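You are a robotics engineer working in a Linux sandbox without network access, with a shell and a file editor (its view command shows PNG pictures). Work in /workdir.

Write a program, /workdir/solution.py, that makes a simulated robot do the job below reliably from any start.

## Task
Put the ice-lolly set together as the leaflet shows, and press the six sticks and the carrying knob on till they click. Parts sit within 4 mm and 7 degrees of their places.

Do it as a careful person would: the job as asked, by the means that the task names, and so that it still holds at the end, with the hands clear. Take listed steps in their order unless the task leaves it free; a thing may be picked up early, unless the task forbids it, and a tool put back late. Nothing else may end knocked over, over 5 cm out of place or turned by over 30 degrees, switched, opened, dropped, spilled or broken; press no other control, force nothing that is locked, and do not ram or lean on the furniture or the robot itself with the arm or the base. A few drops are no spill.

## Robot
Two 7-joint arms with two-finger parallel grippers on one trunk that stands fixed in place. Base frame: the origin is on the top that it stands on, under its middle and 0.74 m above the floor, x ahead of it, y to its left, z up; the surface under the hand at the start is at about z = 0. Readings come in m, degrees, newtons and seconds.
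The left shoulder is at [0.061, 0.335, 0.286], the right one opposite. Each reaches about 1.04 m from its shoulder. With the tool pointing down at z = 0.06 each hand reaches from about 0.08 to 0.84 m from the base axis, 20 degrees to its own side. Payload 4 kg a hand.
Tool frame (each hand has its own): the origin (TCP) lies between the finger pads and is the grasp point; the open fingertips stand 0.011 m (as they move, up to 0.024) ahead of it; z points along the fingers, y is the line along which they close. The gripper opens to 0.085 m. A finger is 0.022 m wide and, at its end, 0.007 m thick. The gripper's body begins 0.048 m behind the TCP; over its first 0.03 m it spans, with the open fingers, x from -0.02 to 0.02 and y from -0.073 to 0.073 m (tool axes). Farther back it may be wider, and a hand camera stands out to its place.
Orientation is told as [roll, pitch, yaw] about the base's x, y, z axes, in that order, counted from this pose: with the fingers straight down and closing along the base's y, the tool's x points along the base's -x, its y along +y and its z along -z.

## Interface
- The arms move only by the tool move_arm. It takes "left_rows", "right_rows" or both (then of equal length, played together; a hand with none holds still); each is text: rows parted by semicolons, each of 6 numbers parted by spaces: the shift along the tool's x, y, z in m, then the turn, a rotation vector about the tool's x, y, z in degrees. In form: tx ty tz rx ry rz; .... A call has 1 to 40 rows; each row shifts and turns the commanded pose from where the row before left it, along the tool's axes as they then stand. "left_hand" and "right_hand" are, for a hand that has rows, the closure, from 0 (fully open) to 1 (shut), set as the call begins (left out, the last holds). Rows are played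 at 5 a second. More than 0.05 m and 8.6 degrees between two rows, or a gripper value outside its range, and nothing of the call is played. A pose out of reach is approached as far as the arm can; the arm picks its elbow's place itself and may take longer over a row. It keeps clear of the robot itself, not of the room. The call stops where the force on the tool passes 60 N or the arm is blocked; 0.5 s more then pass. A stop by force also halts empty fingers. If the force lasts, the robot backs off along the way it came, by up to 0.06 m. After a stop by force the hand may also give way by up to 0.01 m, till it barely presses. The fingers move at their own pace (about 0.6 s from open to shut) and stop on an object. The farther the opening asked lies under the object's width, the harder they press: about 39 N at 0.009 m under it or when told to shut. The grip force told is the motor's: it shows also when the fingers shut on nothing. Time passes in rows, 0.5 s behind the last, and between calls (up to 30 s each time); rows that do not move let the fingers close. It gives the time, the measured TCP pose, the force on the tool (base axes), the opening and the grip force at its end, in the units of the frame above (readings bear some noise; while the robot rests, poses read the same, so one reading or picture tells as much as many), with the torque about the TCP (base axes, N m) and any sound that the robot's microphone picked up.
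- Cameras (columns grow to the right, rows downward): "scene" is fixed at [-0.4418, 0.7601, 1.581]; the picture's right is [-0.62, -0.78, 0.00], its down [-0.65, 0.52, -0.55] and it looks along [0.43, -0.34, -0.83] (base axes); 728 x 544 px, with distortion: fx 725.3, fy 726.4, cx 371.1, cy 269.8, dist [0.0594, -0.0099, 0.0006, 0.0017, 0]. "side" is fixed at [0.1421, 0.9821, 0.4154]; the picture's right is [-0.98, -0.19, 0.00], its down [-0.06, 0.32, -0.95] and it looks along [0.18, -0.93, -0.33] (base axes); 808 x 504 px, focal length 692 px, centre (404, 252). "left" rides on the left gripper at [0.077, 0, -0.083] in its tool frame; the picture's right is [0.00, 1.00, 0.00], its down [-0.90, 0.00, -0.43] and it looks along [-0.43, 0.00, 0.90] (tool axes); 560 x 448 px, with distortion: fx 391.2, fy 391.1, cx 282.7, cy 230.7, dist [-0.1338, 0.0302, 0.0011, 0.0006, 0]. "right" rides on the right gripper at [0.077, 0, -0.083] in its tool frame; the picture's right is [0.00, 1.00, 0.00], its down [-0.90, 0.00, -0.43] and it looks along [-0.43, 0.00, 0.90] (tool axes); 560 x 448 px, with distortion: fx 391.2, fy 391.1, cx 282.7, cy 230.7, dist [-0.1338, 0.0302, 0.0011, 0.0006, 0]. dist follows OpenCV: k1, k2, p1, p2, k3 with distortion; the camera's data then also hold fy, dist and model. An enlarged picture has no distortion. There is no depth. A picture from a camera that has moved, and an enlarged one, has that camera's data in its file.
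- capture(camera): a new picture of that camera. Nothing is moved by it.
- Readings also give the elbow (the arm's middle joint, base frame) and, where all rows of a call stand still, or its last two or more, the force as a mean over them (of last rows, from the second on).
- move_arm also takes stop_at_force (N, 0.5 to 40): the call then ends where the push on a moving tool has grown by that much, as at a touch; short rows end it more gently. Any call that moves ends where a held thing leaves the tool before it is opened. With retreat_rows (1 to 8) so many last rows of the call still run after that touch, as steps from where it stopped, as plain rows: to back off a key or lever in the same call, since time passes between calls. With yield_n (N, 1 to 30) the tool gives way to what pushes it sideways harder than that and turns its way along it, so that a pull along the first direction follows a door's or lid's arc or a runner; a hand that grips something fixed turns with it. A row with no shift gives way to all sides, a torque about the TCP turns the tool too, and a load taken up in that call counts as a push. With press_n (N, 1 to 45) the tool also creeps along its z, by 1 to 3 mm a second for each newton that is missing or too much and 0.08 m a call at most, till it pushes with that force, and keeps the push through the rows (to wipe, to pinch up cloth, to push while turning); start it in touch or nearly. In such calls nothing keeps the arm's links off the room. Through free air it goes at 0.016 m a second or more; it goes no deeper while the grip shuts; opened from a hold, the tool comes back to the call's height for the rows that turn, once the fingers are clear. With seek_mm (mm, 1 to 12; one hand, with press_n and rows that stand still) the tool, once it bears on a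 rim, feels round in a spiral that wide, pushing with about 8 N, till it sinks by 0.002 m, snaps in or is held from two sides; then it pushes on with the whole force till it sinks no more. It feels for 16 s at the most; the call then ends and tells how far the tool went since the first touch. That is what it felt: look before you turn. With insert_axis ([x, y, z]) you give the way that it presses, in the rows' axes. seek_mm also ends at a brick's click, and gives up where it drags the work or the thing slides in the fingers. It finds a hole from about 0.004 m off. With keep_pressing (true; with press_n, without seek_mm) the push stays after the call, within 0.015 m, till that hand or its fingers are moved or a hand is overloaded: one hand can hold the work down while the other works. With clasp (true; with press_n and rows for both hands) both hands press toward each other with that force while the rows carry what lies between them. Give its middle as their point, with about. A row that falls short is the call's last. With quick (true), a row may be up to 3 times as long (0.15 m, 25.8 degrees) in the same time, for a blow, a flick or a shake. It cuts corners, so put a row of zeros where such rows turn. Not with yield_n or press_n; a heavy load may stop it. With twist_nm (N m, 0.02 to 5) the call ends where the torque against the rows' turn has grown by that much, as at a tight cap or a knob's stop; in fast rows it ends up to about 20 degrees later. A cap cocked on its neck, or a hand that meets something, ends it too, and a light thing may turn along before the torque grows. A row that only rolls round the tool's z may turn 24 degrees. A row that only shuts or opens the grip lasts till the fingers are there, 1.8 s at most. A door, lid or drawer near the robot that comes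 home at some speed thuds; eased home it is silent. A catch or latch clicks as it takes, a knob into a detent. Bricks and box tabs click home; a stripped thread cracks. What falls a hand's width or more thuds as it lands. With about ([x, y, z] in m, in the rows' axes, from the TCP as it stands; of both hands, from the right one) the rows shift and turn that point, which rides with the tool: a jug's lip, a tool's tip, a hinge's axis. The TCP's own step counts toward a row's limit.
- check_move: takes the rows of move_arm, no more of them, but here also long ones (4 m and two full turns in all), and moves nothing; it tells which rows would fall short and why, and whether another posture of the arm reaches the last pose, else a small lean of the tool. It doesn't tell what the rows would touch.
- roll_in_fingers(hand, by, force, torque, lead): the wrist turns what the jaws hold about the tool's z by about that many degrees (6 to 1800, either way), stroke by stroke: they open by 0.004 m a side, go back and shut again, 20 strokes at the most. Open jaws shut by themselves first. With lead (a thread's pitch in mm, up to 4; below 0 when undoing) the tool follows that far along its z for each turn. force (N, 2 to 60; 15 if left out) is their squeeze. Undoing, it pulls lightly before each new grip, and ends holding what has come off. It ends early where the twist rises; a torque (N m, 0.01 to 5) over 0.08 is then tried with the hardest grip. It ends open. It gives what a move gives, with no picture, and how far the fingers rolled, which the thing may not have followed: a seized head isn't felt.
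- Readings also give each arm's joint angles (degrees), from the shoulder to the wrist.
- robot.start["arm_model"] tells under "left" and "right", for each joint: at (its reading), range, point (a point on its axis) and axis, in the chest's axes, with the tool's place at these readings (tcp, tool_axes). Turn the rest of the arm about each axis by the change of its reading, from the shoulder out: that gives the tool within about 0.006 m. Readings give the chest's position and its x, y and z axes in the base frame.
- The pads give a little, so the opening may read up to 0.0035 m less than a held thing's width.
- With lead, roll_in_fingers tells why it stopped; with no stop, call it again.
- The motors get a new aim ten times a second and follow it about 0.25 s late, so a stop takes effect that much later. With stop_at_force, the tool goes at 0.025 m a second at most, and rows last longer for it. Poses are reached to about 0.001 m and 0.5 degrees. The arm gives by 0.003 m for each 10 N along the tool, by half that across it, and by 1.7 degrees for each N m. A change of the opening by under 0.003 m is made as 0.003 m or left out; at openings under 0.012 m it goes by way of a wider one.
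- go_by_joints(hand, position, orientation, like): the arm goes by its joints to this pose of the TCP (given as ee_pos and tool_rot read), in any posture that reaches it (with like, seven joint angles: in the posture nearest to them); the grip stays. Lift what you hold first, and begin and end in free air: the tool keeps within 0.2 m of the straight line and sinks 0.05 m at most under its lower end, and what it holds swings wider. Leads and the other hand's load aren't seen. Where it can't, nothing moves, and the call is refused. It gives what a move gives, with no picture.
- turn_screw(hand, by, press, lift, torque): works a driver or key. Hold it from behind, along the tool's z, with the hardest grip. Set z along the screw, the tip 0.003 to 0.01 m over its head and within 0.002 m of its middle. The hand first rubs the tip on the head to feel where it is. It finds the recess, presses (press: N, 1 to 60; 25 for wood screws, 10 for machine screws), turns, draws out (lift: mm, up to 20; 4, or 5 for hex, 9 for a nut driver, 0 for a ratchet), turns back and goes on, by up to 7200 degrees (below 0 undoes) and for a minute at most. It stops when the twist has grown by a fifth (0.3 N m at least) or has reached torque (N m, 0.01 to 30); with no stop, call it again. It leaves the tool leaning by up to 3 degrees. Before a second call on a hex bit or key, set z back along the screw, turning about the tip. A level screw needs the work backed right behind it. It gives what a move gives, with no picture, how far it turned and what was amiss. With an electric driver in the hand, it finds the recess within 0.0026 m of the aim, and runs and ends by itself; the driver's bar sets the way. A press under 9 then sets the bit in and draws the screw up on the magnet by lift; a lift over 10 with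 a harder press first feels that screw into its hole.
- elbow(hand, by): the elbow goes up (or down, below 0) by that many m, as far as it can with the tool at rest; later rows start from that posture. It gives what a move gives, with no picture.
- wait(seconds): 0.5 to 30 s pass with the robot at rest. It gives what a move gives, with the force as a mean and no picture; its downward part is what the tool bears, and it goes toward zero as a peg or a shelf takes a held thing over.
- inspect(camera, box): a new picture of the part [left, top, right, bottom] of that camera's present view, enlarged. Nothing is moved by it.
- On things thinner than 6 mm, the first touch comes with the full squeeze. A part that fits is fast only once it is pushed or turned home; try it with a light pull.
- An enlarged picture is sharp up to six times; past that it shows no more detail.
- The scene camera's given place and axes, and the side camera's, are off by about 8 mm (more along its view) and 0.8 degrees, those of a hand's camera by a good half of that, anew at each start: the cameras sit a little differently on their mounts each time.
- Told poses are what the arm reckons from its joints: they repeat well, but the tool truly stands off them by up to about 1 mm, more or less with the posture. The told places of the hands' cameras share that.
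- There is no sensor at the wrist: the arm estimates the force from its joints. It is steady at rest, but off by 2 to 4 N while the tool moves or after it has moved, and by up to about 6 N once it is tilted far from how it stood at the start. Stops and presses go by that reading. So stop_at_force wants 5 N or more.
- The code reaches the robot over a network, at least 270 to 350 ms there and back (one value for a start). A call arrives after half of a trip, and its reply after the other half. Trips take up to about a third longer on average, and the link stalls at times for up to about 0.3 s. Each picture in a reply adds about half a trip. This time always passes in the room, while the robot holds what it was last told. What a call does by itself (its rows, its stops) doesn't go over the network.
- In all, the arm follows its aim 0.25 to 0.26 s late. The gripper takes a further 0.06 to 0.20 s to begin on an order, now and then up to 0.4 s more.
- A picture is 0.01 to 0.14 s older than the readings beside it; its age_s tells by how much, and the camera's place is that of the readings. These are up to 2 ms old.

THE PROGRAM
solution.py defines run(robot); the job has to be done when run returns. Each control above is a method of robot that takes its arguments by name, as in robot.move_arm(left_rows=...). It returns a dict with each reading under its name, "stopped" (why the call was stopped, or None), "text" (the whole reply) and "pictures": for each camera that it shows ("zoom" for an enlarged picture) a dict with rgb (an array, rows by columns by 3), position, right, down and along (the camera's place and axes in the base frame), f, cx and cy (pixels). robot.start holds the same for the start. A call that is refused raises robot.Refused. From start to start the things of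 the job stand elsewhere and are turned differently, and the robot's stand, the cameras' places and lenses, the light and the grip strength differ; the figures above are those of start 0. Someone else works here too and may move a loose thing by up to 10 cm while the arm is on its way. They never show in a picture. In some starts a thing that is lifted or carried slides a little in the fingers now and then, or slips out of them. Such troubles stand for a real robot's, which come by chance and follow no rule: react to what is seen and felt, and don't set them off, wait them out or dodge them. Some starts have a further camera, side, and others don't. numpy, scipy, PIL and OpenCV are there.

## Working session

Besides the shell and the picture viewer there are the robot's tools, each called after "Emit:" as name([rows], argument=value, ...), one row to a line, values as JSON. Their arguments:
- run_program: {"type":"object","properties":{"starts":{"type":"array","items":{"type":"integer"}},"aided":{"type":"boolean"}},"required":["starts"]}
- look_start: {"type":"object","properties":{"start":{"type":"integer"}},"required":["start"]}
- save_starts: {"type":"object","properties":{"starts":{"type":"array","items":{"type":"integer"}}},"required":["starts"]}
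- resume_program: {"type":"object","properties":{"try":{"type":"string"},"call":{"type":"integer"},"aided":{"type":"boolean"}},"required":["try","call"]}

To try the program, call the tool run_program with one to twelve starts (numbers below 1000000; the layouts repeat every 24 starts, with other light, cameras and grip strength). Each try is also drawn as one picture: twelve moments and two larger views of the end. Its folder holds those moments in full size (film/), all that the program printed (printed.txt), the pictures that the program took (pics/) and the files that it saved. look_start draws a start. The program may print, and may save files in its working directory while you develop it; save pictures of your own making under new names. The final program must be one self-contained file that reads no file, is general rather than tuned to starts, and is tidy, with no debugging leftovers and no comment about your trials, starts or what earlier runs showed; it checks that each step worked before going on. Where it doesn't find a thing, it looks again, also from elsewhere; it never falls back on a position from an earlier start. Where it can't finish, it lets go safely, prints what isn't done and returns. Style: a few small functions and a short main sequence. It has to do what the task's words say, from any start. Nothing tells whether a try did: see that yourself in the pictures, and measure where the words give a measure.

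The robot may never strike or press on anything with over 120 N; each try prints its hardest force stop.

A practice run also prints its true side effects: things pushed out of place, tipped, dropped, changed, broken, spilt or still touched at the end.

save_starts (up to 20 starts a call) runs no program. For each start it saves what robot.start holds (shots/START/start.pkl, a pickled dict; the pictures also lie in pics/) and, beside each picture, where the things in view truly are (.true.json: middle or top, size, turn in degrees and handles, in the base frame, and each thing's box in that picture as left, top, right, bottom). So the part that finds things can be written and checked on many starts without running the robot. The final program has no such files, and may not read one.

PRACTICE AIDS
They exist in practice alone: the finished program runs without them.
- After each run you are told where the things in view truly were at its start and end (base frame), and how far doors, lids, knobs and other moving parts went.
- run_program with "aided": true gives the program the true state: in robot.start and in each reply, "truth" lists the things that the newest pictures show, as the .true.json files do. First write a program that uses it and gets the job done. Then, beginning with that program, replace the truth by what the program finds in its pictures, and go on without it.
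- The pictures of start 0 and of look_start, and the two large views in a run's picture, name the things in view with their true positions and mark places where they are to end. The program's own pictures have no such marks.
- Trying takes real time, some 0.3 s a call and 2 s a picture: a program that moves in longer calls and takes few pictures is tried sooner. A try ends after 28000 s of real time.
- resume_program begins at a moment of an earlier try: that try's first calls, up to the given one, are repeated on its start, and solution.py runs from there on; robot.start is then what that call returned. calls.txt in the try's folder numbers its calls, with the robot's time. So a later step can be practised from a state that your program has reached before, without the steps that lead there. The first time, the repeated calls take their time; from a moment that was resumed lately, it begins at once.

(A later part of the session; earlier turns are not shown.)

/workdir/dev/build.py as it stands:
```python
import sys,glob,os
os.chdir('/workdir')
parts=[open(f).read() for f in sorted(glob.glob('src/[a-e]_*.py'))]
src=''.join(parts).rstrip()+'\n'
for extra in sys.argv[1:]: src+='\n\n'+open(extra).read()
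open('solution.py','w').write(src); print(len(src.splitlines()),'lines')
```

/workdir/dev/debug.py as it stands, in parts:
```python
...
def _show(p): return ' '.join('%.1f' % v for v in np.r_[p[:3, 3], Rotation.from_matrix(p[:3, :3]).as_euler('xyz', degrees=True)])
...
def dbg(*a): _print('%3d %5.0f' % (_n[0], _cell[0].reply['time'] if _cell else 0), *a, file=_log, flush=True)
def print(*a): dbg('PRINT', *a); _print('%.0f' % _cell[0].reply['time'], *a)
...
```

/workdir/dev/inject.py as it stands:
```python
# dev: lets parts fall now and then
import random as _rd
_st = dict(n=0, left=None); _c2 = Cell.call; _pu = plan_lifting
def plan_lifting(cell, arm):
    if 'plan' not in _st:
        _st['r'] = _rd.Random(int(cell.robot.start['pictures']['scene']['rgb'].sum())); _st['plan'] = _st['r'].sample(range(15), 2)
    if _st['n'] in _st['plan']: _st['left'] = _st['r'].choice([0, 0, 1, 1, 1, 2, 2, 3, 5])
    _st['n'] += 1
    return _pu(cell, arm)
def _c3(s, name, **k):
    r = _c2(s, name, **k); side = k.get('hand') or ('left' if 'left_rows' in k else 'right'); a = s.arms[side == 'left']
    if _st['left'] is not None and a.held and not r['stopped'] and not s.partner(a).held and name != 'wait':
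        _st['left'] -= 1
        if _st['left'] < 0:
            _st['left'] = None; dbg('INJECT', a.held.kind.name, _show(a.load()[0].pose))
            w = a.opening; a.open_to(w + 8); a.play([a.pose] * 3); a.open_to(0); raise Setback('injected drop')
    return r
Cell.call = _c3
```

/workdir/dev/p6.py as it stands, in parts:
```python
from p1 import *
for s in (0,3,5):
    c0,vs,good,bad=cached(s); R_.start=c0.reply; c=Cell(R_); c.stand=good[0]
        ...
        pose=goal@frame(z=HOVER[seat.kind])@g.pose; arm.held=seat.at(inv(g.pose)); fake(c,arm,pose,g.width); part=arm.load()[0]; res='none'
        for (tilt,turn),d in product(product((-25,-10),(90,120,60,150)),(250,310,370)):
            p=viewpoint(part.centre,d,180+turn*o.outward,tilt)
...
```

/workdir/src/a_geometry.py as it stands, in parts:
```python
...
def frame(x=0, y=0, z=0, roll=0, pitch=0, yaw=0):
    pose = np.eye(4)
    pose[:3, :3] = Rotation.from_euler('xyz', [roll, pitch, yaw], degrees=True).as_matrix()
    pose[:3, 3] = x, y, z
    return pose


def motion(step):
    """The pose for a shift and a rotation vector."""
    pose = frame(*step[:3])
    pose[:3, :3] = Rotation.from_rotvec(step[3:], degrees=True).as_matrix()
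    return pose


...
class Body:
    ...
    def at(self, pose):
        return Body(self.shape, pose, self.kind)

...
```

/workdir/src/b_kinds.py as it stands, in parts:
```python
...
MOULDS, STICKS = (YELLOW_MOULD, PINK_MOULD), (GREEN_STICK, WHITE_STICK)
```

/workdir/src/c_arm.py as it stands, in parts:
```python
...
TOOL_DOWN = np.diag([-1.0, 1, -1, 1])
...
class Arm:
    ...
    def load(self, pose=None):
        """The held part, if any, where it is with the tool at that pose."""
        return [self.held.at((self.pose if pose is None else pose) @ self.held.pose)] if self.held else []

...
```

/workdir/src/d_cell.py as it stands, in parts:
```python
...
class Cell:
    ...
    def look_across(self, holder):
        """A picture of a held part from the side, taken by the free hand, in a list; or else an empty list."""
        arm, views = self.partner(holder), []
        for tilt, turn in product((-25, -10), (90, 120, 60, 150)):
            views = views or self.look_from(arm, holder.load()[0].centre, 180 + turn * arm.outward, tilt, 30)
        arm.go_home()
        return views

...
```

```bash
cd /workdir; sed -i 's/(90,120,60,150)/(130,50,90)/; s/for s in (0,3,5)/for s in (0,3)/' dev/p6.py; export OMP_NUM_THREADS=1 OPENBLAS_NUM_THREADS=1; python3 dev/p6.py; sed -i 's/(90, 120, 60, 150)/(130, 50, 90)/' src/d_cell.py; grep -n "check_hold\|target" runs/015_start40/log.txt | sed -n 1,60p | awk '$2>440' | head -8; grep -n "^4[67][0-9]\|^48[0-3]" runs/015_start40/calls.txt | cut -c1-110
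```

```text
0 0 rack ['r -25 130 370 vis0.73 r2 0s', 'l -25 90 310 vis0.74 r2 0s']
0 1 yellow mould ['r -25 90 370 vis0.82 r2 0s', 'l -25 90 370 vis0.82 r2 0s']
0 5 pink mould ['r -25 90 370 vis0.82 r2 0s', 'l -25 90 370 vis0.82 r2 0s']
0 6 pink mould ['r -25 130 370 vis0.62 r3 3s', 'l -25 90 370 vis0.82 r2 0s']
0 8 green stick ['r -25 90 370 vis0.58 r2 0s', 'l -25 90 370 vis0.58 r2 0s']
0 9 green stick ['r -25 90 370 vis0.58 r2 0s', 'l -25 90 370 vis0.58 r2 0s']
0 11 white stick ['r -25 90 370 vis0.59 r2 0s', 'l -25 90 370 vis0.59 r2 0s']
0 12 white stick ['r -25 130 370 vis0.59 r3 3s', 'l -25 90 370 vis0.59 r2 0s']
0 13 knob ['r -25 130 370 vis0.29 r2 0s', 'l -25 90 310 vis0.49 r2 0s']
3 0 rack ['r -25 130 370 vis0.73 r2 0s', 'l -25 90 310 vis0.74 r2 0s']
3 1 yellow mould ['r -25 90 370 vis0.82 r2 0s', 'l -25 90 370 vis0.82 r2 0s']
3 5 pink mould ['r -25 90 370 vis0.82 r2 0s', 'l -25 90 370 vis0.82 r2 0s']
3 6 pink mould ['r -25 130 370 vis0.62 r3 3s', 'l -25 90 370 vis0.82 r2 0s']
3 8 green stick ['r -25 90 370 vis0.58 r2 0s', 'l -25 90 370 vis0.58 r2 0s']
3 9 green stick ['r -25 90 370 vis0.58 r2 0s', 'l -25 90 370 vis0.58 r2 0s']
3 11 white stick ['r -25 90 370 vis0.59 r2 0s', 'l -25 90 370 vis0.59 r2 0s']
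3 12 white stick ['r -25 130 370 vis0.59 r3 3s', 'l -25 90 370 vis0.59 r2 0s']
3 13 knob ['r -25 130 370 vis0.29 r2 0s', 'l -25 90 310 vis0.49 r2 0s']
378:322   732 check_hold 0.3s -1.1 0.6 99.3 0.4 0.6 -179.8
380:322   732 target 0.1s 0.0 -0.0 -0.0 0.0 -0.0 -0.0
405:342   774 check_hold 0.3s -13.5 0.9 100.7 -0.5 -9.6 0.4
407:342   774 target 0.1s 0.0 0.0 0.0 -0.0 -0.0 0.0
441:373   842 check_hold 0.4s -4.1 0.6 12.5 -101.8 -0.2 89.8
456:387   871 check_hold 0.2s -1.2 0.1 32.7 -0.4 1.1 0.3
458:387   871 target 0.1s -0.7 0.3 0.0 -0.0 -0.0 0.1
486:409   914 check_hold 0.5s -2.2 0.3 10.9 -102.9 0.2 89.7
460:460 1014.5 s go_by_joints
461:461 1017.4 s go_by_joints
462:462 1018.9 s move_arm
463:463 1019.2 s capture
464:464 1020.9 s move_arm
465:465 1024.4 s move_arm
466:466 1026.1 s move_arm
467:467 1027.3 s move_arm
468:468 1028.6 s move_arm
469:469 1028.9 s capture
470:470 1032.8 s go_by_joints
471:471 1034.3 s move_arm
472:472 1034.7 s capture
473:473 1036.3 s move_arm
474:474 1038.6 s move_arm
475:475 1039.8 s move_arm
476:476 1041.7 s move_arm
477:477 1043.6 s move_arm
478:478 1046.6 s go_by_joints
479:479 1048.1 s move_arm
480:480 1048.4 s capture
481:481 1050.4 s move_arm
482:482 1050.8 s capture
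483:483 1052.5 s move_arm
```

```bash
cd /workdir; sed -i 's/(130, 50, 90)/(110, 70, 90)/' src/d_cell.py; sed -i 's/(130,50,90)/(110,70,90)/; s/for s in (0,3)/for s in (0,)/' dev/p6.py; export OMP_NUM_THREADS=1 OPENBLAS_NUM_THREADS=1; python3 dev/p6.py
cat >> dev/inject.py <<'E'
# dev: falsifies the reckoned hold, as a slide would
_lu = line_up; _k = [0]
def line_up(cell, arm, seat):
    r = _st['r']; _k[0] += 1
    if not cell.wary and r.random() < (0.4 if seat.kind in STICKS else 0.15):
        d = motion([r.uniform(-4, 4), 0, r.uniform(-3, 3), 0, r.choice([-1, 1]) * r.uniform(6, 13), 0]); p = frame(z=8)
        dbg('CORRUPT', _show(arm.held.pose @ TOOL_DOWN)); arm.held = arm.held.at(p @ d @ inv(p) @ arm.held.pose)
    return _lu(cell, arm, seat)
E
python3 dev/build.py dev/debug.py dev/inject.py
```

```text
0 0 rack ['r -25 110 310 vis0.72 r2 0s', 'l -25 110 310 vis0.72 r2 0s']
0 1 yellow mould ['r -25 110 370 vis0.68 r2 0s', 'l -25 110 370 vis0.68 r2 0s']
0 5 pink mould ['r -25 110 370 vis0.68 r2 0s', 'l -25 110 370 vis0.68 r2 0s']
0 6 pink mould ['r -25 90 370 vis0.82 r2 0s', 'l -25 90 370 vis0.82 r2 0s']
0 8 green stick ['r -25 110 370 vis0.50 r2 0s', 'l -25 110 370 vis0.50 r2 0s']
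0 9 green stick ['r -25 110 370 vis0.50 r2 0s', 'l -25 110 370 vis0.50 r2 0s']
0 11 white stick ['r -25 110 370 vis0.52 r2 0s', 'l -25 90 370 vis0.59 r2 0s']
0 12 white stick ['r -25 90 370 vis0.59 r2 0s', 'l -25 90 370 vis0.59 r2 0s']
0 13 knob ['r -25 110 310 vis0.29 r2 0s', 'l -25 110 310 vis0.29 r2 0s']
1626 lines
```

Emit:
run_program(starts=[42,43,44,45,46,47])

```text
start 42: the program ran to its end; ended at 1610 s after 731 calls; force stops 0; side effects: none; picture: runs/016_start42/film.png
truly, at the start (base frame, m): lolly stand middle [0.341, 0.094, 0.049], turned -85.0 degrees; lolly rack middle [0.216, 0.417, 0.037], turned -78.0 degrees; pink lolly mould middle [0.356, 0.475, 0.051], turned -93.0 degrees; pink lolly mould middle [0.378, 0.601, 0.043], turned -153.0 degrees; pink lolly mould middle [0.465, 0.157, 0.043], turned 106.0 degrees; yellow lolly mould middle [0.461, 0.22, 0.043], turned 1.0 degrees; yellow lolly mould middle [0.559, 0.463, 0.043], turned 29.0 degrees; yellow lolly mould middle [0.561, 0.385, 0.043], turned -65.0 degrees; white lolly stick middle [0.36, -0.176, 0.055], turned -97.0 degrees; white lolly stick middle [0.198, 0.07, 0.015], turned -161.0 degrees; white lolly stick middle [0.352, -0.343, 0.015], turned 14.0 degrees; green lolly stick middle [0.565, -0.234, 0.015], turned 25.0 degrees; green lolly stick middle [0.496, -0.14, 0.015], turned 179.0 degrees; carrying knob middle [0.305, -0.095, 0.061], turned -97.0 degrees; mould block middle [0.384, 0.399, 0.018], turned -93.0 degrees; leaflet middle [0.6, 0.12, 0.133], turned -90.0 degrees
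truly, at the end (base frame, m): lolly stand middle [0.343, 0.094, 0.049], turned -85.0 degrees; lolly rack middle [0.343, 0.095, 0.104], turned -85.0 degrees; pink lolly mould middle [0.304, 0.091, 0.064], turned -85.0 degrees; pink lolly mould middle [0.31, 0.026, 0.064], turned 96.0 degrees; pink lolly mould middle [0.297, 0.158, 0.064], turned 95.0 degrees; yellow lolly mould middle [0.384, 0.098, 0.064], turned 95.0 degrees; yellow lolly mould middle [0.377, 0.164, 0.064], turned -84.0 degrees; yellow lolly mould middle [0.39, 0.033, 0.064], turned 94.0 degrees; white lolly stick middle [0.297, 0.157, 0.1], turned -85.0 degrees; white lolly stick middle [0.304, 0.09, 0.1], turned 94.0 degrees; white lolly stick middle [0.31, 0.026, 0.1], turned -85.0 degrees; green lolly stick middle [0.377, 0.166, 0.101], turned 95.0 degrees; green lolly stick middle [0.384, 0.098, 0.101], turned 94.0 degrees; green lolly stick middle [0.39, 0.032, 0.101], turned 94.0 degrees; carrying knob middle [0.343, 0.095, 0.142], turned -62.0 degrees; mould block middle [0.384, 0.399, 0.018], turned -93.0 degrees
18 the right arm was stopped: stopped in row 15 (right hand): the arm was blocked (upper arm on something outside); the commanded pose is now the measured one
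1052 injected drop
1293 the white stick has to be laid down in the open first
1300 injected drop
1610 The set is put together.
real 2447

start 43: the program ran to its end; ended at 2503 s after 878 calls; force stops 0; side effects: none; picture: runs/016_start43/film.png
truly, at the start (base frame, m): lolly stand middle [0.285, 0.07, 0.049], turned -90.0 degrees; lolly rack middle [0.192, 0.345, 0.037], turned -87.0 degrees; pink lolly mould middle [0.301, 0.533, 0.043], turned 57.0 degrees; pink lolly mould middle [0.399, 0.156, 0.043], turned -18.0 degrees; pink lolly mould middle [0.386, 0.34, 0.051], turned -90.0 degrees; yellow lolly mould middle [0.079, 0.115, 0.043], turned 155.0 degrees; yellow lolly mould middle [0.57, 0.347, 0.043], turned 135.0 degrees; yellow lolly mould middle [0.481, 0.322, 0.043], turned 4.0 degrees; white lolly stick middle [0.325, -0.2, 0.055], turned -90.0 degrees; white lolly stick middle [0.156, 0.08, 0.015], turned 0.0 degrees; white lolly stick middle [0.329, -0.403, 0.015], turned -47.0 degrees; green lolly stick middle [0.146, -0.032, 0.015], turned -151.0 degrees; green lolly stick middle [0.255, -0.26, 0.015], turned 141.0 degrees; green lolly stick middle [0.481, -0.228, 0.015], turned -86.0 degrees; carrying knob middle [0.261, -0.125, 0.061], turned -90.0 degrees; mould block middle [0.355, 0.34, 0.018], turned -90.0 degrees
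truly, at the end (base frame, m): lolly stand middle [0.285, 0.07, 0.049], turned -90.0 degrees; lolly rack middle [0.286, 0.07, 0.104], turned -90.0 degrees; pink lolly mould middle [0.301, 0.533, 0.043], turned 57.0 degrees; pink lolly mould middle [0.407, 0.108, 0.012], turned 7.0 degrees; pink lolly mould middle [0.386, 0.34, 0.051], turned -90.0 degrees; yellow lolly mould middle [0.079, 0.115, 0.043], turned 155.0 degrees; yellow lolly mould middle [0.326, 0.07, 0.064], turned -89.0 degrees; yellow lolly mould middle [0.326, 0.136, 0.064], turned 91.0 degrees; white lolly stick middle [0.325, -0.2, 0.055], turned -90.0 degrees; white lolly stick middle [0.156, 0.08, 0.015], turned 0.0 degrees; white lolly stick middle [0.329, -0.403, 0.015], turned -47.0 degrees; green lolly stick middle [0.146, -0.032, 0.015], turned -151.0 degrees; green lolly stick middle [0.255, -0.26, 0.015], turned 141.0 degrees; green lolly stick middle [0.481, -0.228, 0.015], turned -86.0 degrees; carrying knob middle [0.261, -0.125, 0.061], turned -90.0 degrees; mould block middle [0.355, 0.34, 0.018], turned -90.0 degrees
234 injected drop
641 no yellow mould can be taken hold of
737 no yellow mould can be taken hold of
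887 no yellow mould can be taken hold of
1039 no yellow mould can be taken hold of
1169 no yellow mould can be taken hold of
1315 no yellow mould can be taken hold of
1466 no yellow mould can be taken hold of
1596 no yellow mould can be taken hold of
1742 no yellow mould can be taken hold of
1895 no yellow mould can be taken hold of
2024 no yellow mould can be taken hold of
2173 no yellow mould can be taken hold of
2328 no yellow mould can be taken hold of
2460 no yellow mould can be taken hold of
2503 Not done: yellow mould, pink mould, pink mould, pink mould, green stick, green stick, green stick, white stick, white stick, white stick, knob
real 3753

start 44: the program ran to its end; ended at 1544 s after 723 calls; force stops 0; side effects: none; picture: runs/016_start44/film.png
truly, at the start (base frame, m): lolly stand middle [0.335, 0.07, 0.049], turned -90.0 degrees; lolly rack middle [0.211, 0.368, 0.037], turned -101.0 degrees; pink lolly mould middle [0.15, 0.166, 0.043], turned 3.0 degrees; pink lolly mould middle [0.214, 0.145, 0.043], turned -110.0 degrees; pink lolly mould middle [0.374, 0.533, 0.043], turned -119.0 degrees; yellow lolly mould middle [0.534, 0.451, 0.043], turned -121.0 degrees; yellow lolly mould middle [0.427, 0.408, 0.051], turned -88.0 degrees; yellow lolly mould middle [0.499, 0.352, 0.043], turned 119.0 degrees; white lolly stick middle [0.375, -0.2, 0.055], turned -90.0 degrees; white lolly stick middle [0.172, 0.026, 0.015], turned 82.0 degrees; white lolly stick middle [0.39, -0.38, 0.015], turned -130.0 degrees; green lolly stick middle [0.306, -0.39, 0.015], turned -108.0 degrees; green lolly stick middle [0.45, 0.017, 0.015], turned 154.0 degrees; green lolly stick middle [0.312, -0.203, 0.015], turned 44.0 degrees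; carrying knob middle [0.311, -0.125, 0.061], turned -90.0 degrees; mould block middle [0.398, 0.332, 0.018], turned -88.0 degrees
truly, at the end (base frame, m): lolly stand middle [0.335, 0.07, 0.049], turned -90.0 degrees; lolly rack middle [0.335, 0.071, 0.104], turned -90.0 degrees; pink lolly mould middle [0.294, 0.004, 0.064], turned 90.0 degrees; pink lolly mould middle [0.296, 0.138, 0.064], turned -90.0 degrees; pink lolly mould middle [0.294, 0.071, 0.064], turned -90.0 degrees; yellow lolly mould middle [0.376, 0.137, 0.064], turned 90.0 degrees; yellow lolly mould middle [0.376, 0.07, 0.064], turned -91.0 degrees; yellow lolly mould middle [0.375, 0.005, 0.064], turned 89.0 degrees; white lolly stick middle [0.294, 0.072, 0.1], turned -90.0 degrees; white lolly stick middle [0.294, 0.004, 0.1], turned 91.0 degrees; white lolly stick middle [0.296, 0.138, 0.1], turned 89.0 degrees; green lolly stick middle [0.376, 0.137, 0.101], turned 91.0 degrees; green lolly stick middle [0.376, 0.07, 0.101], turned 90.0 degrees; green lolly stick middle [0.375, 0.006, 0.101], turned 89.0 degrees; carrying knob middle [0.335, 0.071, 0.142], turned -60.0 degrees; mould block middle [0.398, 0.332, 0.018], turned -88.0 degrees
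169 the left arm has no clear way
172 the left arm has no clear way
208 injected drop
523 injected drop
1434 the rack is not where it was
1544 The set is put together.
real 2510

start 45: the program ran to its end; ended at 1490 s after 698 calls; force stops 0; side effects: none; picture: runs/016_start45/film.png
truly, at the start (base frame, m): lolly stand middle [0.335, 0.07, 0.049], turned -90.0 degrees; lolly rack middle [0.226, 0.331, 0.037], turned -91.0 degrees; pink lolly mould middle [0.475, 0.397, 0.043], turned -12.0 degrees; pink lolly mould middle [0.439, 0.164, 0.043], turned 87.0 degrees; pink lolly mould middle [0.456, 0.299, 0.043], turned 88.0 degrees; yellow lolly mould middle [0.326, 0.496, 0.043], turned -127.0 degrees; yellow lolly mould middle [0.585, 0.478, 0.043], turned -92.0 degrees; yellow lolly mould middle [0.356, 0.33, 0.051], turned -101.0 degrees; white lolly stick middle [0.375, -0.2, 0.055], turned -90.0 degrees; white lolly stick middle [0.493, -0.364, 0.015], turned -38.0 degrees; white lolly stick middle [0.277, -0.342, 0.015], turned 150.0 degrees; green lolly stick middle [0.283, -0.206, 0.015], turned 83.0 degrees; green lolly stick middle [0.123, -0.063, 0.015], turned 5.0 degrees; green lolly stick middle [0.441, -0.058, 0.012], turned -102.0 degrees; carrying knob middle [0.311, -0.125, 0.061], turned -90.0 degrees; stick block middle [0.378, -0.2, 0.031], turned -90.0 degrees
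truly, at the end (base frame, m): lolly stand middle [0.336, 0.071, 0.049], turned -90.0 degrees; lolly rack middle [0.335, 0.072, 0.104], turned -90.0 degrees; pink lolly mould middle [0.295, 0.138, 0.064], turned -91.0 degrees; pink lolly mould middle [0.295, 0.007, 0.064], turned 90.0 degrees; pink lolly mould middle [0.296, 0.072, 0.064], turned 90.0 degrees; yellow lolly mould middle [0.376, 0.137, 0.064], turned 89.0 degrees; yellow lolly mould middle [0.374, 0.005, 0.064], turned 90.0 degrees; yellow lolly mould middle [0.376, 0.071, 0.064], turned -90.0 degrees; white lolly stick middle [0.295, 0.139, 0.1], turned -91.0 degrees; white lolly stick middle [0.294, 0.005, 0.1], turned 89.0 degrees; white lolly stick middle [0.296, 0.072, 0.1], turned 88.0 degrees; green lolly stick middle [0.374, 0.006, 0.101], turned 89.0 degrees; green lolly stick middle [0.376, 0.072, 0.101], turned 90.0 degrees; green lolly stick middle [0.376, 0.138, 0.101], turned 89.0 degrees; carrying knob middle [0.335, 0.072, 0.142], turned -91.0 degrees; mould block middle [0.387, 0.327, 0.018], turned -95.0 degrees
227 injected drop
1004 injected drop
1378 the rack is not where it was
1489 The set is put together.
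real 2264

start 46: the program ran to its end; ended at 3132 s after 1301 calls; force stops 0; side effects: none; picture: runs/016_start46/film.png
truly, at the start (base frame, m): lolly stand middle [0.335, 0.07, 0.049], turned -90.0 degrees; lolly rack middle [0.216, 0.361, 0.037], turned -85.0 degrees; pink lolly mould middle [0.374, 0.484, 0.043], turned 81.0 degrees; pink lolly mould middle [0.436, 0.142, 0.043], turned 76.0 degrees; pink lolly mould middle [0.453, -0.015, 0.043], turned -53.0 degrees; yellow lolly mould middle [0.563, 0.339, 0.043], turned -17.0 degrees; yellow lolly mould middle [0.517, 0.408, 0.043], turned -42.0 degrees; yellow lolly mould middle [0.417, 0.273, 0.051], turned -93.0 degrees; white lolly stick middle [0.375, -0.2, 0.055], turned -90.0 degrees; white lolly stick middle [0.605, -0.263, 0.015], turned -46.0 degrees; white lolly stick middle [0.311, -0.295, 0.015], turned -36.0 degrees; green lolly stick middle [0.554, -0.2, 0.015], turned 121.0 degrees; green lolly stick middle [0.131, -0.035, 0.015], turned 84.0 degrees; green lolly stick middle [0.218, -0.059, 0.015], turned -102.0 degrees; carrying knob middle [0.311, -0.125, 0.061], turned -90.0 degrees; mould block middle [0.391, 0.35, 0.018], turned -93.0 degrees
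truly, at the end (base frame, m): lolly stand middle [0.336, 0.07, 0.049], turned -90.0 degrees; lolly rack middle [0.337, 0.071, 0.104], turned -90.0 degrees; pink lolly mould middle [0.297, 0.071, 0.064], turned 90.0 degrees; pink lolly mould middle [0.296, 0.005, 0.064], turned 89.0 degrees; pink lolly mould middle [0.297, 0.136, 0.064], turned -90.0 degrees; yellow lolly mould middle [0.377, 0.004, 0.064], turned -90.0 degrees; yellow lolly mould middle [0.377, 0.138, 0.064], turned -89.0 degrees; yellow lolly mould middle [0.377, 0.071, 0.064], turned -88.0 degrees; white lolly stick middle [0.297, 0.137, 0.1], turned -90.0 degrees; white lolly stick middle [0.297, 0.071, 0.1], turned 90.0 degrees; white lolly stick middle [0.311, -0.295, 0.015], turned -36.0 degrees; green lolly stick middle [0.377, 0.003, 0.101], turned 90.0 degrees; green lolly stick middle [0.377, 0.139, 0.101], turned 90.0 degrees; green lolly stick middle [0.377, 0.072, 0.101], turned 91.0 degrees; carrying knob middle [0.311, -0.125, 0.061], turned -90.0 degrees; mould block middle [0.391, 0.35, 0.018], turned -93.0 degrees
228 injected drop
705 injected drop
1188 no white stick can be taken hold of
1306 no white stick can be taken hold of
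1459 no white stick can be taken hold of
1602 no white stick can be taken hold of
1748 no white stick can be taken hold of
1899 no white stick can be taken hold of
2045 no white stick can be taken hold of
2192 no white stick can be taken hold of
2348 no white stick can be taken hold of
2495 no white stick can be taken hold of
2643 no white stick can be taken hold of
2794 no white stick can be taken hold of
2943 no white stick can be taken hold of
3093 no white stick can be taken hold of
3132 Not done: white stick, knob
real 4686

start 47: the program ran to its end; ended at 1378 s after 638 calls; force stops 0; side effects: none; picture: runs/016_start47/film.png
truly, at the start (base frame, m): lolly stand middle [0.335, 0.07, 0.049], turned -90.0 degrees; lolly rack middle [0.221, 0.347, 0.037], turned -83.0 degrees; pink lolly mould middle [0.438, 0.51, 0.043], turned 104.0 degrees; pink lolly mould middle [0.442, 0.194, 0.043], turned 65.0 degrees; pink lolly mould middle [0.441, 0.008, 0.043], turned -144.0 degrees; yellow lolly mould middle [0.542, 0.492, 0.043], turned -61.0 degrees; yellow lolly mould middle [0.525, 0.383, 0.043], turned 133.0 degrees; yellow lolly mould middle [0.193, 0.138, 0.043], turned -168.0 degrees; white lolly stick middle [0.375, -0.2, 0.055], turned -90.0 degrees; white lolly stick middle [0.153, 0.011, 0.015], turned -53.0 degrees; white lolly stick middle [0.437, -0.275, 0.055], turned -90.0 degrees; green lolly stick middle [0.559, -0.204, 0.015], turned -73.0 degrees; green lolly stick middle [0.492, -0.352, 0.015], turned -99.0 degrees; green lolly stick middle [0.206, -0.148, 0.015], turned 59.0 degrees; carrying knob middle [0.311, -0.125, 0.061], turned -90.0 degrees; stick block middle [0.378, -0.2, 0.031], turned -90.0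 degrees
truly, at the end (base frame, m): lolly stand middle [0.336, 0.07, 0.049], turned -90.0 degrees; lolly rack middle [0.336, 0.07, 0.104], turned -90.0 degrees; pink lolly mould middle [0.295, 0.07, 0.064], turned 90.0 degrees; pink lolly mould middle [0.295, 0.135, 0.064], turned -90.0 degrees; pink lolly mould middle [0.296, 0.004, 0.064], turned -90.0 degrees; yellow lolly mould middle [0.376, 0.004, 0.064], turned 90.0 degrees; yellow lolly mould middle [0.377, 0.071, 0.064], turned 90.0 degrees; yellow lolly mould middle [0.377, 0.136, 0.064], turned 89.0 degrees; white lolly stick middle [0.296, 0.005, 0.1], turned -90.0 degrees; white lolly stick middle [0.295, 0.069, 0.1], turned 91.0 degrees; white lolly stick middle [0.295, 0.135, 0.1], turned -91.0 degrees; green lolly stick middle [0.376, 0.003, 0.101], turned 90.0 degrees; green lolly stick middle [0.377, 0.069, 0.101], turned 90.0 degrees; green lolly stick middle [0.377, 0.137, 0.101], turned 88.0 degrees; carrying knob middle [0.336, 0.07, 0.142], turned -91.0 degrees; mould block middle [0.405, 0.34, 0.018], turned -90.0 degrees
178 injected drop
467 injected drop
1378 The set is put together.
real 2302
```

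```bash
cd /workdir; dev/L 16 42 0 40 260; head -12 runs/016_start42/log.txt | cut -c1-330; echo; grep -h "PRINT" runs/011_start19/log.txt runs/011_start22/log.txt | head; grep plan_picking runs/011_start19/log.txt | grep yellow; grep plan_picking runs/011_start22/log.txt | grep white; echo; grep "best yellow" runs/016_start43/log.txt | head -3;  grep "best white\|best stick" runs/016_start46/log.txt | head -4; grep " room " runs/016_start4*/log.txt
```

```text
  0     0 room 0.0s (640, -500)
  1     2  .  L 6  330.1 510.2 270.2 w85.1 F 1.8 2.1 0.8 
  2    12  . go_by_joints L 1  330.2 509.8 270.5 w85.1 F 1.1 1.9 1.3 
  3    18  .  R 15  328.4 -394.6 269.6 w85.1 F 1.4 -1.8 0.1 the right upper arm leant on something, up to 46 N | hardest press of base, trunk or arm so far: 45 N | stops so far: 1 | stopped in row 15 (right hand): the arm was blocked (upper arm on something ou
  3    18 PRINT the right arm was stopped: stopped in row 15 (right hand): the arm was blocked (upper arm on something outside); the commanded pose is now the measured one
  4    19  . wait R 1 conds=0.5 328.4 -394.8 269.7 w85.1 F 1.3 -1.8 0.0 hardest press of base, trunk or arm so far: 45 N | stops so far: 1
  4    19 route 1s ['328.4 -394.8 269.7', '350.0 -300.0 269.8', '330.0 -410.0 270.0']
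  5    36  . go_by_joints R 1  342.7 -348.9 270.3 w85.1 F 2.9 -0.4 1.0 hardest press of base, trunk or arm so far: 45 N | stops so far: 1
  6    39  . go_by_joints R 1  350.1 -300.1 269.8 w85.1 F 0.9 -2.5 0.7 hardest press of base, trunk or arm so far: 45 N | stops so far: 1
  0     0 room 0.0s (640, -500)
  1     2  .  L 6  330.1 510.2 270.2 w85.1 F 1.8 2.1 0.8 q [3,5,40,110,-4,67,-141] ey335 
  2    12  . go_by_joints L 1  330.2 509.8 270.5 w85.1 F 1.1 1.9 1.3 q [-33,5,1,108,0,67,34] ey354 
  3    18  .  R 15  328.4 -394.6 269.6 w85.1 F 1.4 -1.8 0.1 q [74,-15,73,117,16,69,172] ey-430 the right upper arm leant on something, up to 46 N | hardest press of base, trunk or arm so far: 45 N | stops so far: 1 | stopped in row 15 (right hand): the arm was blocked (upper arm on something outside); the commanded pose is now t
  3    18    off 1.6 15.4 0.4 1.2 0.6 0.3
  3    18 PRINT the right arm was stopped: stopped in row 15 (right hand): the arm was blocked (upper arm on something outside); the commanded pose is now the measured one
  4    19  . wait R 1 conds=0.5 328.4 -394.8 269.7 w85.1 F 1.3 -1.8 0.0 q [74,-15,73,117,16,69,172] ey-430 hardest press of base, trunk or arm so far: 45 N | stops so far: 1
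  4    19 route 1s ['328.4 -394.8 269.7', '350.0 -300.0 269.8', '330.0 -410.0 270.0']
  5    36  . go_by_joints R 1  342.7 -348.9 270.3 w85.1 F 2.9 -0.4 1.0 q [14,-1,17,114,1,67,-132] ey-336 hardest press of base, trunk or arm so far: 45 N | stops so far: 1
  6    39  . go_by_joints R 1  350.1 -300.1 269.8 w85.1 F 0.9 -2.5 0.7 q [18,1,12,113,0,67,-96] ey-334 hardest press of base, trunk or arm so far: 45 N | stops so far: 1
  7    42  . go_by_joints R 1  347.6 -338.0 270.3 w85.1 F 1.9 0.2 -0.6 q [14,0,16,114,0,66,-59] ey-335 hardest press of base, trunk or arm so far: 45 N | stops so far: 1
  8    45  . go_by_joints R 1  341.5 -375.1 270.0 w85.1 F 1.5 0.4 0.3 q [10,-1,19,114,1,66,-22] ey-336 hardest press of base, trunk or arm so far: 45 N | stops so far: 1

179   405 PRINT the left arm was stopped: stopped in row 5 (left hand): the held thing left the tool; the commanded pose is now the measured one
182   410 PRINT the left arm has no clear way
184   413 PRINT the left arm has no clear way
204   450 PRINT the left arm has no clear way
353   784 PRINT The set is put together.
236   489 PRINT the right arm was stopped: stopped in row 6 (right hand): the held thing left the tool; the commanded pose is now the measured one
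274   563 PRINT no white stick can be taken hold of
277   571 PRINT no white stick can be taken hold of
278   573 PRINT no white stick can be taken hold of
279   575 PRINT no white stick can be taken hold of
 55   142 plan_picking 0.4s ('13', 'yellow mould', '478.8 322.5 -0.3 0.5 -0.1 4.2', 'left', 49, 63, '478.7 321.6 97.0 -0.1 -0.5 94.2')
 71   176 plan_picking 0.4s ('16', 'yellow mould', '569.3 344.0 -0.3 0.5 1.1 134.1', 'left', 26.9, 40.9, '566.0 348.7 101.1 -0.5 -11.1 -45.8')
 85   211 plan_picking 0.3s ('61', 'yellow mould', '79.9 115.3 3.9 0.1 -1.0 155.1', 'right', 49, 63, '84.4 121.0 103.7 -1.0 -20.1 -114.5')
 38    73 plan_picking 0.5s ('5', 'white stick', '599.1 -268.5 13.8 103.6 -0.1 -46.0', 'right', 48.5, 62.5, '597.4 -270.1 25.6 0.1 1.6 -136.0')
 38    73 plan_picking 0.6s ('8', 'white stick', '599.1 -268.5 13.8 103.6 -0.1 -46.0', 'right', 48.5, 62.5, '597.4 -270.1 25.6 0.1 1.6 -136.0')
228   470 plan_picking 0.2s ('5', 'white stick', '599.1 -268.5 13.8 103.6 -0.1 -46.0', 'right', 48.5, 62.5, '597.4 -270.1 25.6 0.1 1.6 -136.0')
257   520 plan_picking 0.4s ('15', 'white stick', '374.9 -199.8 64.9 -0.7 -1.7 89.9', 'right', 9.4, 23.4, '374.5 -200.8 97.4 0.7 1.7 -90.1')

 67   125 best yellow mould v7 ['0.68 482.1 322.2 -1.1 0.4 -0.2 4.0', '0.59 572.2 344.9 -1.0 0.2 0.4 134.9', '0.55 79.6 114.4 1.1 0.3 -0.6 155.4']
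140   281 best yellow mould v114 ['0.56 439.9 192.1 7.7 -85.7 3.6 113.0']
161   351 best yellow mould v114 ['0.65 440.2 192.0 8.6 -86.5 4.6 112.7']
 67   127 best stick block v7 ['0.47 405.1 -199.9 -0.0 -0.0 -0.0 -89.9']
 67   127 best white stick v7 ['0.61 598.3 -268.3 13.6 103.6 -0.2 -46.0', '0.55 374.0 -199.6 62.2 0.0 -0.2 90.3', '0.53 305.9 -300.1 14.2 103.6 -0.8 -35.5']
589  1239 best white stick v563 ['0.53 305.7 -300.2 13.8 103.6 -1.0 -35.6']
613  1306 best white stick v563 ['0.59 306.1 -300.1 14.4 -103.9 0.4 144.3']
runs/016_start42/log.txt:  0     0 room 0.0s (640, -500)
runs/016_start42/log.txt: 75   157 room 0.0s (np.int64(704), np.int64(-486))
runs/016_start43/log.txt:  0     0 room 0.0s (640, -500)
runs/016_start43/log.txt: 67   125 room 0.0s (np.int64(655), np.int64(-532))
runs/016_start44/log.txt:  0     0 room 0.0s (640, -500)
runs/016_start44/log.txt: 67   126 room 0.0s (np.int64(704), np.int64(-533))
runs/016_start45/log.txt:  0     0 room 0.0s (640, -500)
runs/016_start45/log.txt: 66   125 room 0.0s (np.int64(701), np.int64(-532))
runs/016_start46/log.txt:  0     0 room 0.0s (640, -500)
runs/016_start46/log.txt: 67   127 room 0.0s (np.int64(702), np.int64(-534))
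runs/016_start47/log.txt:  0     0 room 0.0s (640, -500)
runs/016_start47/log.txt: 67   131 room 0.0s (np.int64(708), np.int64(-532))
```

View /workdir/runs/016_start42/film.png

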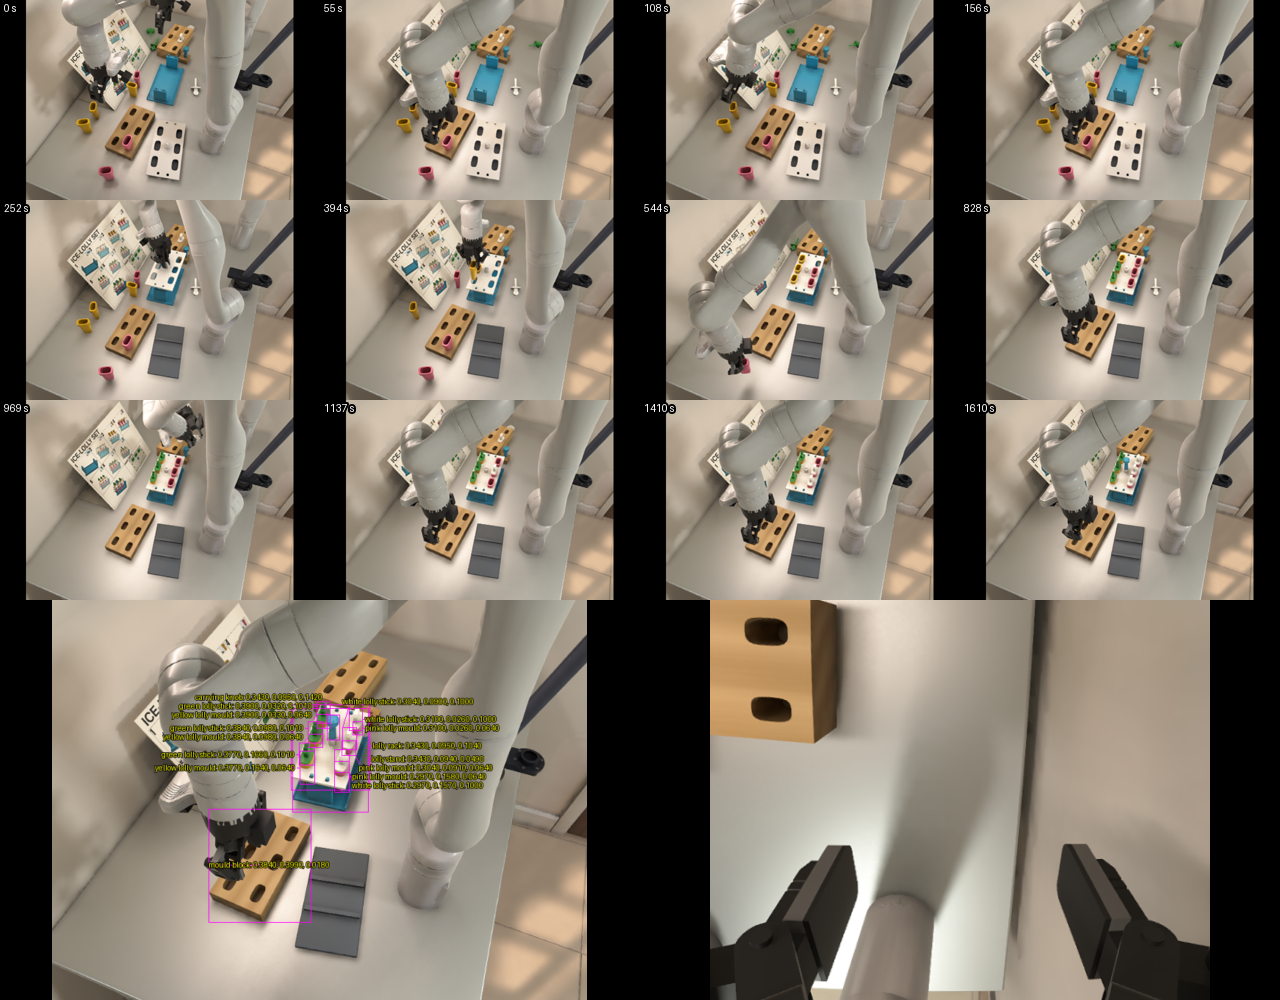

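```bash
cd /workdir; for f in runs/01[1456]_start*/log.txt; do s=${f##*start}; s=${s%%/*}; echo "$((s%24)) $(grep ' room ' $f | tail -1 | sed 's/.*(np.int64(//; s/), np.int64(/ /; s/))//')"; done | sort -n | tr '\n' ';'; echo; ls shots; python3 - <<'E'
import pickle,glob,numpy as np
for d in sorted(glob.glob('/workdir/shots/*'),key=lambda d:int(d.split('/')[-1])):
    s=pickle.load(open(d+'/start.pkl','rb'))
    print(d.split('/')[-1],*[np.round(np.array(s[a+'_'+k])*m).astype(int).tolist() for a in('left','right') for k,m in(('ee_pos',1000),('tool_rot',1),('joint angles',1))])
E
grep -h "^  [1-4] " runs/01[456]_start*/log.txt | grep " R " | sed 's/.* R //; s/w8.*q/q/' | cut -c1-80 | sort | uniq | awk 'NR%3==0'
```

```text
0 702 -533;1 660 -533;2 707 -533;3 705 -533;4 703 -581;5 701 -532;6 704 -532;7 704 -532;8 701 -533;9 706 -582;10 703 -581;11 657 -534;12 659 -531;12 660 -544;13 655 -533;13 660 -534;14 660 -532;14 660 -534;15 702 -582;15 702 -583;16 654 -533;16 655 -533;17 701 -581;17 705 -581;18 701 -486;18 704 -486;19 654 -533;19 655 -532;20 703 -532;20 704 -533;21 701 -532;21 701 -533;22 702 -534;22 704 -532;23 701 -531;23 708 -532;
0
1
10
11
12
13
14
15
16
17
18
19
2
20
21
22
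23
3
4
5
6
7
8
9
0 [525, 454, 319] [0, 0, 0] [14, 28, 50, 75, -22, 86, -146] [375, -26, 283] [0, 0, 0] [41, 19, -4, 88, 1, 73, 135]
1 [420, 344, 324] [0, 0, 0] [-129, -44, -71, 94, -42, 100, -124] [448, -102, 285] [0, 0, 0] [10, 24, -30, 84, 12, 75, 139]
2 [434, 327, 287] [0, 0, 0] [-53, 36, -88, 97, 36, 83, 141] [442, -126, 277] [0, 0, 0] [2, 23, -37, 88, 14, 74, 138]
3 [398, 371, 351] [0, 0, 0] [105, -29, 79, 96, 28, 90, 153] [459, -34, 259] [0, 0, 0] [29, 28, -11, 79, 6, 74, 139]
4 [422, 181, 299] [0, 0, 0] [-4, 15, -33, 93, 9, 74, 149] [414, -202, 331] [0, 0, 0] [-31, 22, -72, 90, 21, 83, 138]
5 [400, 227, 346] [0, 0, 0] [-41, 34, -97, 91, 34, 92, 124] [364, -95, 349] [0, 0, 0] [22, 11, -19, 87, 4, 82, 139]
6 [385, 252, 348] [0, 0, 0] [-32, 6, -50, 94, 5, 81, 161] [373, -49, 325] [0, 0, 0] [33, 16, -12, 85, 3, 80, 135]
7 [509, 343, 280] [0, 0, 0] [38, 29, 63, 88, -26, 79, -153] [451, -90, 305] [0, 0, 0] [12, 24, -30, 80, 12, 79, 138]
8 [434, 453, 299] [0, 0, 0] [12, 14, 39, 95, -9, 75, -152] [376, -5, 337] [0, 0, 0] [46, 20, 1, 77, 0, 84, 135]
9 [453, 368, 293] [0, 0, 0] [121, -46, 81, 96, 45, 92, 138] [456, -54, 270] [0, 0, 0] [25, 27, -16, 80, 7, 74, 139]
10 [425, 177, 275] [0, 0, 0] [0, 16, -30, 96, 8, 70, 148] [423, -181, 352] [0, 0, 0] [-19, 19, -58, 85, 16, 85, 142]
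11 [528, 411, 268] [0, 0, 0] [27, 34, 62, 84, -30, 80, -143] [445, -116, 282] [0, 0, 0] [5, 23, -35, 86, 14, 75, 138]
12 [474, 584, 261] [0, 0, 0] [-15, 27, 26, 82, -12, 74, -138] [374, 37, 326] [0, 0, 0] [50, 24, 2, 72, -1, 84, 131]
13 [422, 341, 270] [0, 0, 0] [-57, 35, -87, 101, 36, 79, 143] [537, -85, 288] [0, 0, 0] [12, 35, -29, 65, 16, 84, 142]
14 [483, 316, 302] [0, 0, 0] [-42, 34, -76, 87, 33, 84, 146] [451, -90, 258] [0, 0, 0] [12, 26, -30, 86, 13, 71, 137]
15 [475, 409, 279] [0, 0, 0] [30, 24, 59, 93, -21, 76, -147] [376, 6, 289] [0, 0, 0] [44, 22, -3, 82, 1, 76, 132]
16 [396, 234, 337] [0, 0, 0] [128, -24, 88, 97, 24, 85, 137] [445, -116, 311] [0, 0, 0] [6, 22, -35, 83, 12, 79, 140]
17 [460, 291, 259] [0, 0, 0] [-42, 34, -76, 96, 34, 77, 140] [535, -93, 262] [0, 0, 0] [11, 35, -29, 70, 16, 79, 142]
18 [426, 460, 350] [0, 0, 0] [16, 12, 45, 88, -9, 84, -150] [376, -21, 329] [0, 0, 0] [42, 18, -4, 80, 1, 81, 135]
19 [432, 380, 250] [0, 0, 0] [46, 24, 74, 105, -24, 70, -144] [445, -118, 270] [0, 0, 0] [5, 24, -35, 88, 14, 72, 138]
20 [404, 451, 314] [0, 0, 0] [5, 8, 29, 97, -4, 76, -156] [377, 8, 315] [0, 0, 0] [46, 21, -1, 78, 0, 80, 133]
21 [402, 223, 353] [0, 0, 0] [-39, 35, -97, 90, 35, 94, 123] [445, -118, 327] [0, 0, 0] [4, 22, -36, 80, 13, 82, 139]
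22 [410, 208, 269] [0, 0, 0] [-32, 28, -75, 100, 28, 74, 131] [444, -121, 282] [0, 0, 0] [3, 23, -37, 87, 14, 74, 138]
23 [557, 407, 260] [0, 0, 0] [26, 40, 66, 79, -36, 84, -142] [441, -126, 305] [0, 0, 0] [3, 21, -36, 85, 13, 78, 140]
1  329.6 -409.9 270.2 q [2,-1,19,115,0,66,16] ey-336 
1  329.8 -410.0 270.2 q [-42,0,-24,114,0,66,17] ey-331 
1  329.9 -409.8 269.9 q [1,-1,18,115,0,66,16] ey-336 
1  330.0 -409.5 270.2 q [-36,0,-20,114,0,66,17] ey-332 
1  330.1 -409.9 270.0 q [-41,0,-24,114,0,66,17] ey-332 
1  330.1 -410.4 269.7 q [-4,-1,13,115,0,66,17] ey-335 
1  330.3 -409.8 269.7 q [0,-1,16,115,1,66,16] ey-336 
1 conds=0.5 328.4 -394.8 269.7 q [74,-15,73,117,16,69,172] ey-430 hardest press 
11  329.3 -410.2 269.7 q [-95,18,-95,113,19,69,174] ey-452 
11  329.8 -410.6 270.5 q [-95,19,-95,113,20,70,172] ey-457 
12  329.1 -410.2 268.7 q [73,-16,76,116,17,69,176] ey-441 
12  330.3 -410.4 269.5 q [74,-16,76,116,17,69,175] ey-442 
13  329.5 -410.0 269.0 q [74,-17,76,116,17,69,175] ey-442 
13  329.9 -410.0 269.4 q [-95,19,-95,113,20,70,172] ey-460 
15  328.4 -394.6 269.6 q [74,-15,73,117,16,69,172] ey-430 the right upper arm le
9  330.2 -409.5 270.4 q [-90,30,-102,113,30,75,158] ey-532 
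```

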